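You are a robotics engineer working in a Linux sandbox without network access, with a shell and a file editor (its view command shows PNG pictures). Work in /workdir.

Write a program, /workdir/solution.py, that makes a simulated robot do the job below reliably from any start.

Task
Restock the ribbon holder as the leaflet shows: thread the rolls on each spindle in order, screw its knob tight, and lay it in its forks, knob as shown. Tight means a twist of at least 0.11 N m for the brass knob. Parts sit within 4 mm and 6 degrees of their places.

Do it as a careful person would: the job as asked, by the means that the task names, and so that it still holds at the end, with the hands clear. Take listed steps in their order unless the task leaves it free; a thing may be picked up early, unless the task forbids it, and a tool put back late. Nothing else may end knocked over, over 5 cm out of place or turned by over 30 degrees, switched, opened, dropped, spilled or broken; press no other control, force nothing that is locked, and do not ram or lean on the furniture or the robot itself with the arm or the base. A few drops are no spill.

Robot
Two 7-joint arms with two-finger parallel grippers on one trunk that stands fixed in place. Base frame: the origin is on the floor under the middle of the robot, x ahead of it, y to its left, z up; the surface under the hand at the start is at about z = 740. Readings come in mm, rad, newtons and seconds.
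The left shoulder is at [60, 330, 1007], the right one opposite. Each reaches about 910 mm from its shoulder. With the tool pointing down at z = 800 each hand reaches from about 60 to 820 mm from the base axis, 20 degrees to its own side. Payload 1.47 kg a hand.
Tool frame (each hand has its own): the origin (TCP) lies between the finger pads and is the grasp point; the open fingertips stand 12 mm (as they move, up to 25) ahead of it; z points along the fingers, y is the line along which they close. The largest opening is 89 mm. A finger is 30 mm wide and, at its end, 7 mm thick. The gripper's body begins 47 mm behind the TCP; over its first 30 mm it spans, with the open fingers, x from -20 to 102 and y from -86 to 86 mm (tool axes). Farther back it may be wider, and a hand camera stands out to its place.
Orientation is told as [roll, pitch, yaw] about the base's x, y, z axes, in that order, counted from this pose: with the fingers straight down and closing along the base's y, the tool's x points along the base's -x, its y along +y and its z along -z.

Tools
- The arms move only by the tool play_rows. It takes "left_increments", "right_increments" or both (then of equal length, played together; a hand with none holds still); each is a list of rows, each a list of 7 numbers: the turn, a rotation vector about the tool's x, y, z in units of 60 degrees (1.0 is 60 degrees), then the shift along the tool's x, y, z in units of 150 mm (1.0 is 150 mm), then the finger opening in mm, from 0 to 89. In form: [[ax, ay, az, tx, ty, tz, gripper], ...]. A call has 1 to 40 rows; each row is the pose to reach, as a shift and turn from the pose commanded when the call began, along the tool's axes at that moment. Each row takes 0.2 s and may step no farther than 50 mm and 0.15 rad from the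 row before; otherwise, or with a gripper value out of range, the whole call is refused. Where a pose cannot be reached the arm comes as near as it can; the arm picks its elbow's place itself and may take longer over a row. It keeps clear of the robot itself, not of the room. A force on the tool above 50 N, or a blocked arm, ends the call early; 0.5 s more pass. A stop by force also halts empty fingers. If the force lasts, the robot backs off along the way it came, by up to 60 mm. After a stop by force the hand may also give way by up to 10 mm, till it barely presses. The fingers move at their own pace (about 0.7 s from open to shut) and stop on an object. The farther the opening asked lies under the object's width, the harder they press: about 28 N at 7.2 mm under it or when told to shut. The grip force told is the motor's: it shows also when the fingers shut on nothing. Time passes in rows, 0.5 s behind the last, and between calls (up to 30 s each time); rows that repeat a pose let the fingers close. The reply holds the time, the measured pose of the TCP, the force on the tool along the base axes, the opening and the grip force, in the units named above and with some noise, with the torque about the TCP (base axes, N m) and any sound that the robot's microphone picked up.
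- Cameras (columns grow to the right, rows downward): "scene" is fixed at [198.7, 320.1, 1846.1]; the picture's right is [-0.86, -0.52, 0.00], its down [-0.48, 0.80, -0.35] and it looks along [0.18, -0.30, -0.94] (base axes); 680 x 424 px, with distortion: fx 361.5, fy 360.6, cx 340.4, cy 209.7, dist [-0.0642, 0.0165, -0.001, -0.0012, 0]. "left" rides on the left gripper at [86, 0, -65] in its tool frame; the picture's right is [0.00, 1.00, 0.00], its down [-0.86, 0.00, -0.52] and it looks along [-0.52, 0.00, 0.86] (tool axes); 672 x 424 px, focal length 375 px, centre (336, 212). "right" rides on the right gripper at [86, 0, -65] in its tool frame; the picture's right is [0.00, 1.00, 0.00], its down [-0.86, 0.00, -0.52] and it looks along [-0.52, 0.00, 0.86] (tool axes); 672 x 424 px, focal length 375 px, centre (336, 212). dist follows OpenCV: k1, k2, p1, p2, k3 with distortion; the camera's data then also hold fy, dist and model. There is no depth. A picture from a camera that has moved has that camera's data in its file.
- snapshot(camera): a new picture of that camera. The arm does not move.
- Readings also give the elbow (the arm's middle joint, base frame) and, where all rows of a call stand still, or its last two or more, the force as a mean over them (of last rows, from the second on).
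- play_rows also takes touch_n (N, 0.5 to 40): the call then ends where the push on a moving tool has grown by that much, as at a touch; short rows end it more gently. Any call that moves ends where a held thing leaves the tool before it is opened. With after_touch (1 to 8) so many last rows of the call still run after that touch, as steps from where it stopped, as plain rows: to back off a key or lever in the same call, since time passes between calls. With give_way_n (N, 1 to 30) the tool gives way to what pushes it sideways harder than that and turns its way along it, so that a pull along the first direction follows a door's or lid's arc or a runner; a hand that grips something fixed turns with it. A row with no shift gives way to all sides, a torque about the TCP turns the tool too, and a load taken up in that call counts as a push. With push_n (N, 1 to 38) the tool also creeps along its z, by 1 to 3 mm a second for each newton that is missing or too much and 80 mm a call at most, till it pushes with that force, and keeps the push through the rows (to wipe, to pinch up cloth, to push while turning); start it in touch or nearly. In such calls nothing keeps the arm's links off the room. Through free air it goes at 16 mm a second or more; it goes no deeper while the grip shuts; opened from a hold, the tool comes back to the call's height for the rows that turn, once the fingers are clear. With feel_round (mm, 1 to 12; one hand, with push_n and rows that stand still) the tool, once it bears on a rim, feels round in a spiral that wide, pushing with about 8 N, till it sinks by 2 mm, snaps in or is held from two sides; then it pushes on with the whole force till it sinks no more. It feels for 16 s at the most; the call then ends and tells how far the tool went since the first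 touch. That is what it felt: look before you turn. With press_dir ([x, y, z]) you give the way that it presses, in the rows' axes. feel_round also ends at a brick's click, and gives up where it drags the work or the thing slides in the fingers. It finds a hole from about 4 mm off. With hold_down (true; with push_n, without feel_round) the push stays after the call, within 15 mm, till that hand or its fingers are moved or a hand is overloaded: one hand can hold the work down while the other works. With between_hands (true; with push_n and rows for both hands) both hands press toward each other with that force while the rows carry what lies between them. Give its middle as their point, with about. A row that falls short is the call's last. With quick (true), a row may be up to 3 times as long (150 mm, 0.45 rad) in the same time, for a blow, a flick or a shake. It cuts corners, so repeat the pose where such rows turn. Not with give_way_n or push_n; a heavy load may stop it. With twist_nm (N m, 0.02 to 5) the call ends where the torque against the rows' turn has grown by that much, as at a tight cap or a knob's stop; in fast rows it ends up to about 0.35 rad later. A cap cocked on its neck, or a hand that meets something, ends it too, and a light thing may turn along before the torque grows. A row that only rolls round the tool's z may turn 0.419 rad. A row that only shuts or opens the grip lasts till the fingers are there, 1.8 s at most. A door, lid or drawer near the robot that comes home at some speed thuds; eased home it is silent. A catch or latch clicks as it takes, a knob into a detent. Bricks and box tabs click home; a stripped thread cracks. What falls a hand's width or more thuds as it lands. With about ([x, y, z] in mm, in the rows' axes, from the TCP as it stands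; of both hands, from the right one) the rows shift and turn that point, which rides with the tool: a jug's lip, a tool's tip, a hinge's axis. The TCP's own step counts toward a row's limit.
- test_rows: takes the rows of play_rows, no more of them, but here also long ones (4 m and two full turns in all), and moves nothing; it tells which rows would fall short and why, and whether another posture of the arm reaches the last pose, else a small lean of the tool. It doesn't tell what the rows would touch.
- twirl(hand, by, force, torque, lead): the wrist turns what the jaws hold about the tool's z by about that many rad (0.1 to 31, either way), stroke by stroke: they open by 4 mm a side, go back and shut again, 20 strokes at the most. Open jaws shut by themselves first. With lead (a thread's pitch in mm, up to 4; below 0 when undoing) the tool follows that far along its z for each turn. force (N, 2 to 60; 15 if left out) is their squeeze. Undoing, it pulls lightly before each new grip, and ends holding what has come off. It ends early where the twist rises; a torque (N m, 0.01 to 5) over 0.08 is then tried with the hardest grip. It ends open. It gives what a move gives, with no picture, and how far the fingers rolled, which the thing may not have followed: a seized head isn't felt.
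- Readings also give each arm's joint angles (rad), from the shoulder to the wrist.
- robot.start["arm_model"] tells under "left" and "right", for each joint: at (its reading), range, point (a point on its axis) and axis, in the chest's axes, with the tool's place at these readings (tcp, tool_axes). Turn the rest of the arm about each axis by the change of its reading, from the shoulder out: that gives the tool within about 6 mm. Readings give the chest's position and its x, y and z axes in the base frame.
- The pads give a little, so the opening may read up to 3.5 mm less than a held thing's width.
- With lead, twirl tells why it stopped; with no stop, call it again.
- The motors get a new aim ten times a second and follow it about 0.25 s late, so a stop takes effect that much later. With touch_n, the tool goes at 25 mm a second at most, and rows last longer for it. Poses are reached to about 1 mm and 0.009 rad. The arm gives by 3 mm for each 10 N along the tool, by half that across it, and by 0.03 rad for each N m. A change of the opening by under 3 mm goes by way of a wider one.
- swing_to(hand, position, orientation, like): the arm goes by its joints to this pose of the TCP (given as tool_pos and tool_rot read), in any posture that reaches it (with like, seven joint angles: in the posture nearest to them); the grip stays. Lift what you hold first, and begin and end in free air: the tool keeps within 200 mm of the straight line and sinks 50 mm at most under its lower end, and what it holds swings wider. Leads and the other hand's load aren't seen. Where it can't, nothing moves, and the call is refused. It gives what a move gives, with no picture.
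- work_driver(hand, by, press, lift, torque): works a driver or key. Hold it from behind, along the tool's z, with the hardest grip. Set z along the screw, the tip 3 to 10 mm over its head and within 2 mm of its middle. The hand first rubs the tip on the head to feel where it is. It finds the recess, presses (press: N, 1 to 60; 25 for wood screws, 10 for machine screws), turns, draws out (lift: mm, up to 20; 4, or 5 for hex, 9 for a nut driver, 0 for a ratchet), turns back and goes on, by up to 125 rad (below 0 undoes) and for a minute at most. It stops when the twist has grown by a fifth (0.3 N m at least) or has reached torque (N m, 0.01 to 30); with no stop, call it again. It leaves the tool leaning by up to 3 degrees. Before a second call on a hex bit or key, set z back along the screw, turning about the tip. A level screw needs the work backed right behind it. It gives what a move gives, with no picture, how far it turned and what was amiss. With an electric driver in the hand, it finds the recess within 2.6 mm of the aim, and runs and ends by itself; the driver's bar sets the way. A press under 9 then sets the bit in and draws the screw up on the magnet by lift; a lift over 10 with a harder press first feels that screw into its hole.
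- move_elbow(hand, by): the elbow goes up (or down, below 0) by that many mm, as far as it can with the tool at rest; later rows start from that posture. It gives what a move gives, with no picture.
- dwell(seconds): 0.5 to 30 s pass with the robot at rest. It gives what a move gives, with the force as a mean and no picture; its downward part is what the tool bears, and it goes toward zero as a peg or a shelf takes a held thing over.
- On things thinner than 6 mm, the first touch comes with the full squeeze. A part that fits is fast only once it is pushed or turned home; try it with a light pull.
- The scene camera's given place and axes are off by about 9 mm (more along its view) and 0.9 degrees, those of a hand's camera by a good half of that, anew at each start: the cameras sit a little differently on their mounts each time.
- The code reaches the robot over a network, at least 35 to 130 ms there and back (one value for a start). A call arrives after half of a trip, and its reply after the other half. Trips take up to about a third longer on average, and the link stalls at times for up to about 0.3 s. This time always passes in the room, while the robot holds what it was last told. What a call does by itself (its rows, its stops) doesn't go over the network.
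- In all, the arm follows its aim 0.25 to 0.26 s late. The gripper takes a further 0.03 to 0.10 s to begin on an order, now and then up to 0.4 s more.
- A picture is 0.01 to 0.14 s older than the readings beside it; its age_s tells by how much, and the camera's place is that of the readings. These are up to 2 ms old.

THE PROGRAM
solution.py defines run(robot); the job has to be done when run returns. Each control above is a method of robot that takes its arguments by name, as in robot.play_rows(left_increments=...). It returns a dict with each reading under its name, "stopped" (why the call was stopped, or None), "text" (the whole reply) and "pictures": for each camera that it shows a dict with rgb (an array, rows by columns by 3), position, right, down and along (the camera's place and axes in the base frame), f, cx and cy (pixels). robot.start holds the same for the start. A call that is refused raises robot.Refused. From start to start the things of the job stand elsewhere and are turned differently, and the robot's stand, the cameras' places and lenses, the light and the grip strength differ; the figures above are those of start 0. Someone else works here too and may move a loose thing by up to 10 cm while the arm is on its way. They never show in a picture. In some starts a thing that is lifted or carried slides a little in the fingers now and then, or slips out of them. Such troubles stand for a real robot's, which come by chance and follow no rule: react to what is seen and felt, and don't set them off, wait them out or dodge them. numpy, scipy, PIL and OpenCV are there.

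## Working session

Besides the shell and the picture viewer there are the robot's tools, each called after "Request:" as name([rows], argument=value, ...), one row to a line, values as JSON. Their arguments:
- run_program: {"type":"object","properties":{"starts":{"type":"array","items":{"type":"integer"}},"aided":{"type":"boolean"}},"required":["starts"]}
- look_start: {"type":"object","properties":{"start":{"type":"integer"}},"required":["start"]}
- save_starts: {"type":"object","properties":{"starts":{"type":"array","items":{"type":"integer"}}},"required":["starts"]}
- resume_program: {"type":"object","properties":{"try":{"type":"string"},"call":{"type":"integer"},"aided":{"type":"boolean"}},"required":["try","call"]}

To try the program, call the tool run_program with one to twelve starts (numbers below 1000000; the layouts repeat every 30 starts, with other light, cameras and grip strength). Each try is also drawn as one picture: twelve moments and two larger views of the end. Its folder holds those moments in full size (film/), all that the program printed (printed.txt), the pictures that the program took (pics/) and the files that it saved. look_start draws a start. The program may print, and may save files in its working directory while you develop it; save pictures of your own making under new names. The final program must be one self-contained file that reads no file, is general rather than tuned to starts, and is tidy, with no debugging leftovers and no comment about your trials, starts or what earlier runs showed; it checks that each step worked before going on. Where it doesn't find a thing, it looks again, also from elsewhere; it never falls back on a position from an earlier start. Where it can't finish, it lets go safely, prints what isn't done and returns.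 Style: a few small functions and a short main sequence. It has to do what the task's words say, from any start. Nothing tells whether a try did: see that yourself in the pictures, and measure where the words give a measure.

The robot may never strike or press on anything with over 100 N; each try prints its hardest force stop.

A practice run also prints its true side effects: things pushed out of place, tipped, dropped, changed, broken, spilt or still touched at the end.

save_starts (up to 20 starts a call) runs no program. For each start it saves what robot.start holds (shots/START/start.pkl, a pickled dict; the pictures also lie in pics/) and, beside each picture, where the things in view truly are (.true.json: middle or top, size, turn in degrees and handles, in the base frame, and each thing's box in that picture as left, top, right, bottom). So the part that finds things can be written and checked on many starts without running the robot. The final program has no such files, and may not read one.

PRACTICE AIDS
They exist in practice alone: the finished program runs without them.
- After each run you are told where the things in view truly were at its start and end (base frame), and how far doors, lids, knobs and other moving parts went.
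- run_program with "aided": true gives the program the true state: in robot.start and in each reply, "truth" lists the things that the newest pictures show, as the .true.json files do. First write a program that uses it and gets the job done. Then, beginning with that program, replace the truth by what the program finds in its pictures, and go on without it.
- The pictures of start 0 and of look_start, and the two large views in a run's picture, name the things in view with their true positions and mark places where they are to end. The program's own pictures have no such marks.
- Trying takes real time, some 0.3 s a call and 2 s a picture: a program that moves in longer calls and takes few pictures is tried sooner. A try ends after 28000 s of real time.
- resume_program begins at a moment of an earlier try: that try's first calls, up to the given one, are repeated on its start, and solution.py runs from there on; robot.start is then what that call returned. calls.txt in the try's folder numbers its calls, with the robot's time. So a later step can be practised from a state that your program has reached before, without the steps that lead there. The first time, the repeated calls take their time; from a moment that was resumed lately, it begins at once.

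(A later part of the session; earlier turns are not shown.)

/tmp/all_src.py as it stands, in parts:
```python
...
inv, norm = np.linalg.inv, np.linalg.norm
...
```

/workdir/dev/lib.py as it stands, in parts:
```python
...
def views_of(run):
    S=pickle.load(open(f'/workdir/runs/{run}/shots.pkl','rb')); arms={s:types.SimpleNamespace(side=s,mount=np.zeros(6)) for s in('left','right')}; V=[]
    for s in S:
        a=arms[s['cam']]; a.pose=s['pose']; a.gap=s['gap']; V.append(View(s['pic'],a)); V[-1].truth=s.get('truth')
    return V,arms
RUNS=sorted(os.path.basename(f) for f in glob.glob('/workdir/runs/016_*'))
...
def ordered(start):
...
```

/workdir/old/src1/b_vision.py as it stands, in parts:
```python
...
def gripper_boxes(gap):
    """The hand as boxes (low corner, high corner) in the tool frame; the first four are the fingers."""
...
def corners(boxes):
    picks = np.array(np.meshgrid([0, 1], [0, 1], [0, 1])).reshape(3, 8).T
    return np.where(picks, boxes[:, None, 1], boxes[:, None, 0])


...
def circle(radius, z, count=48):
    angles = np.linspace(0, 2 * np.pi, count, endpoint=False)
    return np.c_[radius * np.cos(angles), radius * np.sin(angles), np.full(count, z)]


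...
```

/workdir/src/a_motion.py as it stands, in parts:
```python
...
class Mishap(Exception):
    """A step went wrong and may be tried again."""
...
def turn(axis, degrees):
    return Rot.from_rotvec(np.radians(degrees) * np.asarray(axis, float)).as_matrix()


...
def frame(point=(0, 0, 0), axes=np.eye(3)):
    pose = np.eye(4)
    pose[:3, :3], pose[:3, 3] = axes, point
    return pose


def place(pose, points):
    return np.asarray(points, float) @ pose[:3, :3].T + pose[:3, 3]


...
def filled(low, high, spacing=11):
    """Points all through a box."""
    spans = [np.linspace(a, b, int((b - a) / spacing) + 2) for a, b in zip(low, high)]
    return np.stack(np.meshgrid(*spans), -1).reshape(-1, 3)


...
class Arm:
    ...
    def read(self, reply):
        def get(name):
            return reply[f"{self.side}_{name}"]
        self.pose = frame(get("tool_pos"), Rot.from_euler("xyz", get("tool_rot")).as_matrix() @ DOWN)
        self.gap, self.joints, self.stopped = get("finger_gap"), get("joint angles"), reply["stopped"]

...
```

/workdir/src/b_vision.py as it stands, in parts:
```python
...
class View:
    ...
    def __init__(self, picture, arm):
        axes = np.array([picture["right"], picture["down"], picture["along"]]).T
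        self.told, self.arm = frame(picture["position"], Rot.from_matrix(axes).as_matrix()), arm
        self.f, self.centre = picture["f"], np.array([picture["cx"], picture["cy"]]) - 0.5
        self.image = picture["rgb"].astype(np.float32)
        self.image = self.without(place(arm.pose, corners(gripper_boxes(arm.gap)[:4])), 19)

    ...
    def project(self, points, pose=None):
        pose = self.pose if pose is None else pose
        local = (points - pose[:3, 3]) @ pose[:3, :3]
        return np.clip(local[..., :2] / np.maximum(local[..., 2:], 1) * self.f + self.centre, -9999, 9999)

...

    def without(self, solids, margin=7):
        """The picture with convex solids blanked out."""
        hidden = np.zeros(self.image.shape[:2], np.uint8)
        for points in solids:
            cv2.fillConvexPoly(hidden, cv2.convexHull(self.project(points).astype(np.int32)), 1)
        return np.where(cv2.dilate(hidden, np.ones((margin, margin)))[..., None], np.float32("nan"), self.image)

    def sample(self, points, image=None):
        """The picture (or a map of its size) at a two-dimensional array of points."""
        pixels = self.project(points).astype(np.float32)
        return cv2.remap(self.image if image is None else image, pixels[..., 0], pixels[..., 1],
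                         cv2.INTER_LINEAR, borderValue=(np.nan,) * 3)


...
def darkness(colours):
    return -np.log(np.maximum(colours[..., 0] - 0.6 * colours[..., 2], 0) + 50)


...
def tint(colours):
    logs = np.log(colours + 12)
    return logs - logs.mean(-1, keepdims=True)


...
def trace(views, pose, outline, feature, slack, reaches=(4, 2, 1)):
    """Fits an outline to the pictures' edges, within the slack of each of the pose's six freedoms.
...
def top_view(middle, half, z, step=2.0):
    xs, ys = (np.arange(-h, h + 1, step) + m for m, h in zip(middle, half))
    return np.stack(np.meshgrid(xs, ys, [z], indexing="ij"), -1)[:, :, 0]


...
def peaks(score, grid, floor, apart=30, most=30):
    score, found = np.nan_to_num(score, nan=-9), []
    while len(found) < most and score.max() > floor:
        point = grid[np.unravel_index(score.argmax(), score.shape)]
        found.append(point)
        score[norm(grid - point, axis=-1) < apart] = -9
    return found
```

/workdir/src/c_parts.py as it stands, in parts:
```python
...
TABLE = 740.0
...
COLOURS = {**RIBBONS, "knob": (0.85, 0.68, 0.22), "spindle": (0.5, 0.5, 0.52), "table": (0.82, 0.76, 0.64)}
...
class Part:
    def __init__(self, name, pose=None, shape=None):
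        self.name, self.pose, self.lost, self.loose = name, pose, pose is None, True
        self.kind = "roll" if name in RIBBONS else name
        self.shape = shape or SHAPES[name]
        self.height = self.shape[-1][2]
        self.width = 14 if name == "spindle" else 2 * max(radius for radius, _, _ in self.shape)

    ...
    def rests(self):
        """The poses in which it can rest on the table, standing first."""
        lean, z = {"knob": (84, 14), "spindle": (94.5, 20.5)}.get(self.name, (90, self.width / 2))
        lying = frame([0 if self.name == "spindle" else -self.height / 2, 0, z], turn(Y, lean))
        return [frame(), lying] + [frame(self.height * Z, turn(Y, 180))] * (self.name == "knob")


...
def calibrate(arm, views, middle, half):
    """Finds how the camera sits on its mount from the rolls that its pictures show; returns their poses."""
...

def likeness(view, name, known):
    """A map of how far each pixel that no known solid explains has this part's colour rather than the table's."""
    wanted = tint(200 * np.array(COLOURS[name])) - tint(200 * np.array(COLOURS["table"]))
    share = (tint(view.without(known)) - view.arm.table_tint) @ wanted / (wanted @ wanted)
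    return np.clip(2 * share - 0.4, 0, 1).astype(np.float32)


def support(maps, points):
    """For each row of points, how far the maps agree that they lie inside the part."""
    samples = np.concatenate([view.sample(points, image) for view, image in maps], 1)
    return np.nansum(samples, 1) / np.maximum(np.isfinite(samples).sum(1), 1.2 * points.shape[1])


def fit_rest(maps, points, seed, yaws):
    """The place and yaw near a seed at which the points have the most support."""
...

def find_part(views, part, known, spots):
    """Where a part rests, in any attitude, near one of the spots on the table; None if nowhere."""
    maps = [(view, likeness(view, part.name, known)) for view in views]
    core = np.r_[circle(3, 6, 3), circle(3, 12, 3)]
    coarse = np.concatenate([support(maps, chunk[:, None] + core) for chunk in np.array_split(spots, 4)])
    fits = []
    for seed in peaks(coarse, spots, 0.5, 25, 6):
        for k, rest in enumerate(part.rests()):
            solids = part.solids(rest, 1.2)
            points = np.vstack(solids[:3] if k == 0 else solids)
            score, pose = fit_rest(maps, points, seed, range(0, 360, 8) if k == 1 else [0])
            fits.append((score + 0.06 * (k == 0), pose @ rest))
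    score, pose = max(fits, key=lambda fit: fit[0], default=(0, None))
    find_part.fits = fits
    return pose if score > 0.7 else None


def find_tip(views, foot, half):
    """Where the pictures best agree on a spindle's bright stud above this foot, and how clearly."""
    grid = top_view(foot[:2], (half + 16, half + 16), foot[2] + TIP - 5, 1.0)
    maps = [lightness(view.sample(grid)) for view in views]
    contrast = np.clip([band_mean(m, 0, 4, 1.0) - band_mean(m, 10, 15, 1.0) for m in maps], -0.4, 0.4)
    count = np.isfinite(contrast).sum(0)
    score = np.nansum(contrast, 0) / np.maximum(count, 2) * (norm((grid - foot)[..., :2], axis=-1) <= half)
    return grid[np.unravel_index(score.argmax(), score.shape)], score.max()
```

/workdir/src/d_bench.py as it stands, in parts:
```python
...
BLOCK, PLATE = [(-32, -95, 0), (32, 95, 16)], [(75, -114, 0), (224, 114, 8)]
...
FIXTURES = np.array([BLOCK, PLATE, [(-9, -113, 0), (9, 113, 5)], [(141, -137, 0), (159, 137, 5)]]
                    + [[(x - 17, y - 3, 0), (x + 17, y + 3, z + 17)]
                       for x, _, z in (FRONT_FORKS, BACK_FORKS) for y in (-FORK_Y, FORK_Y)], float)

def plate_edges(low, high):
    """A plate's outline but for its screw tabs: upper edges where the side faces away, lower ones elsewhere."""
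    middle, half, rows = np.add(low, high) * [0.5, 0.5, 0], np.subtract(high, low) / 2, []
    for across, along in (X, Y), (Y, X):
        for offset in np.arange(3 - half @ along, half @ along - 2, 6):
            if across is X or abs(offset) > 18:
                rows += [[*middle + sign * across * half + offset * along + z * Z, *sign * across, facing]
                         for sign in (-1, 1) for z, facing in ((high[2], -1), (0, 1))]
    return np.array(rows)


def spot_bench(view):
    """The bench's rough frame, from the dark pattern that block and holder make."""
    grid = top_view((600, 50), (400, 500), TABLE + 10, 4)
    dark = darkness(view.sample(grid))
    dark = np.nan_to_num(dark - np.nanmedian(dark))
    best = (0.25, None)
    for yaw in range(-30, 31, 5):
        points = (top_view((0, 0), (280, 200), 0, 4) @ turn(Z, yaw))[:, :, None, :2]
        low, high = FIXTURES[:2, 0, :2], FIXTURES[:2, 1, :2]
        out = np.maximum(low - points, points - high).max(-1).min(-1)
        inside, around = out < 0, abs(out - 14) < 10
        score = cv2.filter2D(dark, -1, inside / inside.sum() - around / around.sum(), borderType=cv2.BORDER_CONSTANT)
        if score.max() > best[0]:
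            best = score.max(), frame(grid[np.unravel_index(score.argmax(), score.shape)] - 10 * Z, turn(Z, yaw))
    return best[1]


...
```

View /workdir/dev/m.png

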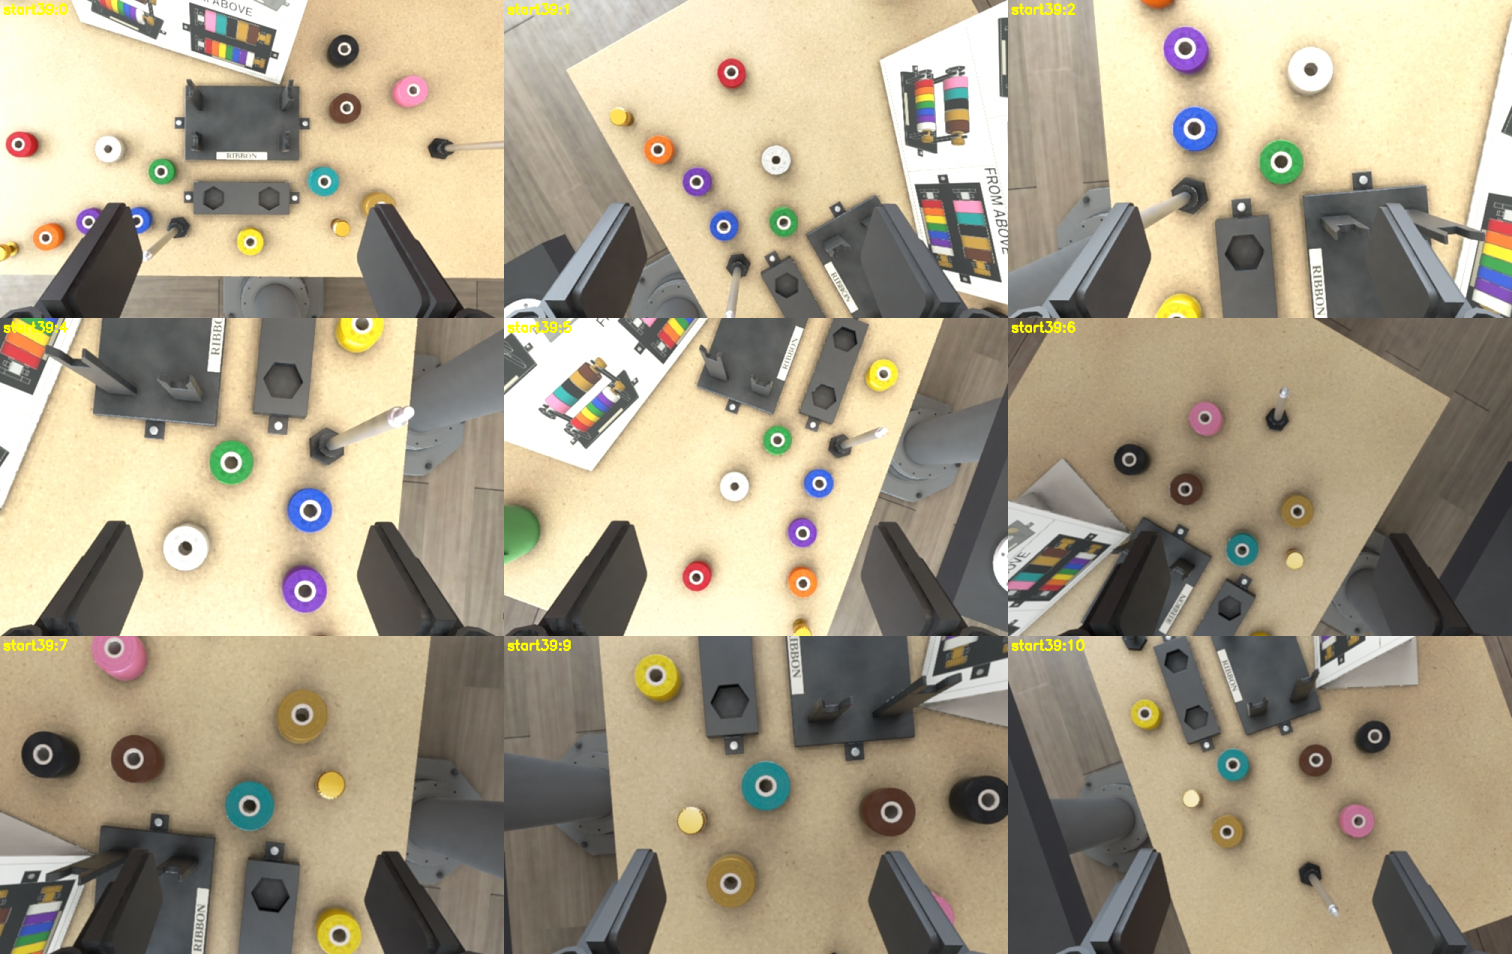

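```bash
cd /workdir; python3 - <<'E'
s=open('src/b_vision.py').read()
a=s.index('    def without'); b=s.index('    def sample')
s=s[:a]+'''    def covered(self, solids, margin=7):
        """Which pixels show these convex solids."""
        mask = np.zeros(self.image.shape[:2], np.uint8)
        for points in solids:
            cv2.fillConvexPoly(mask, cv2.convexHull(self.project(points).astype(np.int32)), 1)
        return cv2.dilate(mask, np.ones((margin, margin))) > 0

'''+s[b:]
s=s.replace("self.image = self.without(place(arm.pose, corners(gripper_boxes(arm.gap)[:4])), 19)","self.image[self.covered(place(arm.pose, corners(gripper_boxes(arm.gap)[:4])), 19)] = np.nan")
open('src/b_vision.py','w').write(s)
s=open('src/c_parts.py').read()
a=s.index('def likeness'); b=s.index('def support')
s=s[:a]+'''def likeness(view, name, known):
    """A map of how much each pixel looks like this part rather than the table; known solids count for little."""
    wanted = tint(200 * np.array(COLOURS[name])) - tint(200 * np.array(COLOURS["table"]))
    like = 2 * (tint(view.image) - view.arm.table_tint) @ wanted / (wanted @ wanted) - 0.4
    shade = view.image[..., 0] / np.nanpercentile(table_colours(view)[:, 0], 75)
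    if name == "knob":
        like = np.maximum(like, (shade - 1.15) / 0.15)
    if name == "spindle":
        like = np.maximum(like * (shade < 1), (0.55 - shade) / 0.15)
    return np.clip(like, 0, np.where(view.covered(known), 0.4, 1)).astype(np.float32)


'''+s[b:]
a=s.index('def find_part'); b=s.index('def find_tip')
s=s[:a]+'''def find_part(views, part, known, spots):
    """Where a part rests, in any attitude, near one of the spots on the table; None if nowhere."""
    maps = [(view, likeness(view, part.name, known)) for view in views]
    core = np.r_[circle(8, 5, 6), circle(3, 12, 3)]
    coarse = np.concatenate([support(maps, chunk[:, None] + core) for chunk in np.array_split(spots, 4)])
    fits = []
    for seed in peaks(coarse, spots, 0.45, 25, 5):
        for k, rest in enumerate(part.rests()):
            solids = part.solids(rest, 1.2)
            points = np.vstack(solids[:3] if k == 0 else solids)
            score, pose = fit_rest(maps, points, seed, range(0, 360, 8) if k == 1 else [0])
            if score > 0.68:
                fits.append((score + 0.15 * (k == part.rest), k, pose @ rest))
    find_part.fits = fits
    return max(fits, key=lambda fit: fit[0], default=(0, None, None))[1:]


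'''+s[b:]
s=s.replace('''        self.kind =''','''        self.rest = 0  # which of its rests it is expected in
        self.kind =''')
s=s.replace("1.2 * points.shape[1])","min(len(maps), 1.5) * 0.9 * points.shape[1])")
open('src/c_parts.py','w').write(s)
s=open('src/d_bench.py').read()
a=s.index('def spot_bench')
s=s[:a]+'''def match(image, grid, boxes):
    """The score and frame at which boxes, turned by up to 30 degrees, best stand out in a top view."""
    fits = []
    for yaw in range(-30, 31, 3):
        points = (top_view((0, 0), (280, 280), 0, 4) @ turn(Z, yaw))[:, :, None, :2]
        out = np.maximum(boxes[:, 0, :2] - points, points - boxes[:, 1, :2]).max(-1).min(-1)
        inside, around = out < 0, abs(out - 14) < 10
        score = cv2.filter2D(image, -1, inside / inside.sum() - around / around.sum(), borderType=cv2.BORDER_CONSTANT)
        fits.append((score.max(), frame(grid[np.unravel_index(score.argmax(), score.shape)], turn(Z, yaw))))
    return max(fits, key=lambda fit: fit[0])


def spot_bench(view):
    """The bench's rough frame, from the dark pattern that block and holder make."""
    grid = top_view((600, 50), (400, 500), TABLE, 4)
    dark = darkness(view.sample(grid + 10 * Z))
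    score, pose = match(np.nan_to_num(dark - np.nanmedian(dark)), grid, FIXTURES[:2])
    if score < 0.25:
        raise Mishap("the holder isn't in view")
    return pose


def fit_bench(views, rough):
    edges = np.r_[plate_edges(*BLOCK), plate_edges(*PLATE)]
    pose, share = trace(views, rough, edges, darkness, (9, 9, 0, 0, 0, 0.1), (14, 6, 2, 1))
    if share < 0.5:
        raise Mishap("the holder's outline isn't clear")
    return pose


def table_colours(view):
    return view.sample(place(view.arm.bench, top_view((50, 0), (200, 560), 0, 10))).reshape(-1, 3)


def find_leaflet(views, bench):
    """The frame of the leaflet's lower edge, from the patch of table that no picture shows."""
    local = top_view((360, 0), (200, 400), 0, 4)
    offs = np.array([norm(tint(view.sample(place(bench, local))) - view.arm.table_tint, axis=-1) for view in views])
    hidden = np.nan_to_num(np.clip(np.fmin.reduce(offs) / 0.05 - 1.2, 0, 1), nan=0.5)
    hidden[(local[..., 0] < PLATE[1][0] + 4) & (abs(local[..., 1]) < PLATE[1][1] + 4)] = 0.3
    return bench @ match(hidden, local, np.array([[(0, -210), (70, 210)]]))[1]
'''
s=s.replace('''

def plate_edges''','''FRONT_EDGE, BACK_STRIP, HALF_WIDTH = -160, 385, 590
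OFF_TABLE = np.array([[(FRONT_EDGE - 120, y, 0), (FRONT_EDGE, y + 200, 0)] for y in range(-700, 700, 200)], float)
LEAFLET = filled((0, -215, 0), (0, 215, 280), 16) @ turn(Y, 12).T


def plate_edges''',1)
open('src/d_bench.py','w').write(s)
E
cd dev; cat > w4.py <<'E'
from lib import *
import time
ims=[]
for run in RUNS+sys.argv[1:]:
    t0=time.time(); V,arms=views_of(run); T=ordered(int(run.split('start')[1])); B=spot_bench(V[0]); rolls={}
    for s,a in arms.items():
        v=[x for x in V if x.arm is a]
        rolls.update(calibrate(a,v,place(B,[80,0,0])[:2],(270,540))); a.bench=fit_bench(v,B); a.table_tint=np.nanmedian(tint(np.vstack([table_colours(x) for x in v])),0)
    B=arms['left'].bench; L=find_leaflet(V,B); parts=[Part(n,p) for n,p in rolls.items()]; o=[]
    spots=place(B,filled((-160,-590,0),(385,590,0),5)); q=place(inv(L),spots); spots=spots[(q[:,0]<0)|(abs(q[:,1])>215)]
    for name in ('knob','knob','knob','spindle','spindle','spindle'):
        part=Part(name); known=list(place(B,corners(np.r_[FIXTURES,OFF_TABLE])))+[place(L,LEAFLET),place(L,filled((0,-215,0),(160,215,0),99))]+[s for p in parts for s in p.solids()]
        k,pose=find_part(V,part,known,spots); sc=sorted([round(float(f[0]),2) for f in find_part.fits])[::-1][:2]
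        if pose is None: o.append(f'{name[0]} none'); continue
        part.pose=pose; parts.append(part); c=place(pose,[0,0,part.height/2])
        e=min((c-t['centre'] for t in T if name in t['name']),key=norm); o.append(f'{name[0]}{k} {sc} {e[:2]}')
    print(run[4:],len(rolls),*o,f'{time.time()-t0:.0f}s',sep=' | ')
    print('     tips',[float(round(find_tip(V,place(B,[0,y,4]),3)[1],2)) for y in(55,-55)],*[(lambda t:f'{(t[0]-p.pose[:3,3])[:2]} {t[1]:.2f}')(find_tip(V,p.pose[:3,3],22)) for p in parts if p.name=='spindle'])
    g=place(B,top_view((150,0),(350,650),0,2.5))[::-1,::-1]; S=np.array([x.sample(g) for x in V]); im=np.nan_to_num(np.nanmedian(S,0))[:,:,::-1].astype(np.uint8).copy()
    for x,y,_ in place(inv(B)@L,LEAFLET[LEAFLET[:,2]<1]): cv2.circle(im,(int((650-y)/2.5),int((500-x)/2.5)),1,(0,0,255),-1)
    ims.append(im[:140])
montage(ims,'m.png',3)
E
python3 w4.py
```

```text
start11 | 12 | k0 [0.89, 0.89] [-0.1  0.2] | k0 [0.89] [-1.3 -0.4] | k none | s0 [1.01, 1.01] [ 0.2 -1.4] | s none | s none | 12s
     tips [0.06, 0.38] [-1.  4.] 0.39
start15 | 12 | k0 [0.97, 0.91] [1.5 1.2] | k0 [0.91, 0.79] [ 0.7 -0.3] | k none | s0 [0.97, 0.95] [ 0.9 -1.3] | s0 [0.95, 0.95] [22.9 67.1] | s none | 13s
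     tips [-0.0, 0.02] [1. 5.] 0.36 [ -6. -15.] 0.11
start24 | 12 | k0 [0.91, 0.91] [-0.  -0.5] | k0 [0.91, 0.75] [0.1 1.1] | k none | s0 [0.97, 0.97] [-0.7 -0.2] | s0 [0.96, 0.96] [-1.4  0.8] | s none | 12s
     tips [0.01, 0.07] [-3.  2.] 0.31 [-3.  3.] 0.36
start26 | 12 | k0 [1.0, 0.99] [-0.3 -0.2] | k0 [0.99, 0.98] [-0.6 -1.6] | k none | s0 [0.96, 0.96] [ -0.4 -10.9] | s0 [0.95, 0.95] [-0.3 -0.5] | s none | 10s
     tips [0.04, 0.01] [-2. 18.] 0.40 [-1.  3.] 0.38
start36 | 12 | k0 [1.02, 1.0] [0.4 0.3] | k0 [1.0, 0.8] [ 0.2 -0.8] | k none | s0 [1.03, 1.03] [ 2.1 -0.5] | s0 [1.0, 1.0] [ 0.2 -1. ] | s none | 11s
     tips [0.05, 0.11] [4. 1.] 0.34 [-4.  2.] 0.40
start37 | 12 | k0 [1.0, 0.93] [ 0.1 -0. ] | k0 [0.93, 0.93] [0.8 1.8] | k none | s0 [0.99, 0.99] [-0.1  1.1] | s0 [0.91, 0.91] [1.7 0.3] | s none | 11s
     tips [-0.0, -0.0] [-3.  0.] 0.20 [0. 3.] 0.36
start38 | 12 | k0 [0.93, 0.93] [-0.4  0. ] | k0 [0.92, 0.78] [-0.2  0.8] | k none | s0 [1.02, 1.01] [-1.4 -0.6] | s0 [0.97, 0.97] [-0.7  0.4] | s none | 11s
     tips [0.02, 0.2] [1. 6.] 0.40 [-3.  0.] 0.40
start39 | 12 | k0 [0.94, 0.72] [1.5 0.3] | k none | k none | s0 [0.95, 0.95] [ 1.7 -0.8] | s0 [0.92, 0.92] [ 1.4 -1.2] | s none | 10s
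     tips [-0.0, 0.05] [-2.  6.] 0.37 [-1.  1.] 0.28
start4 | 12 | k0 [0.95, 0.91] [-0.6 -0.2] | k0 [0.91, 0.75] [-0.5  0.2] | k none | s0 [0.95, 0.95] [-0.1 -0.5] | s0 [0.9, 0.9] [-0.1 -1.4] | s none | 8s
     tips [0.0, 0.05] [2. 4.] 0.33 [-1.  3.] 0.28
```

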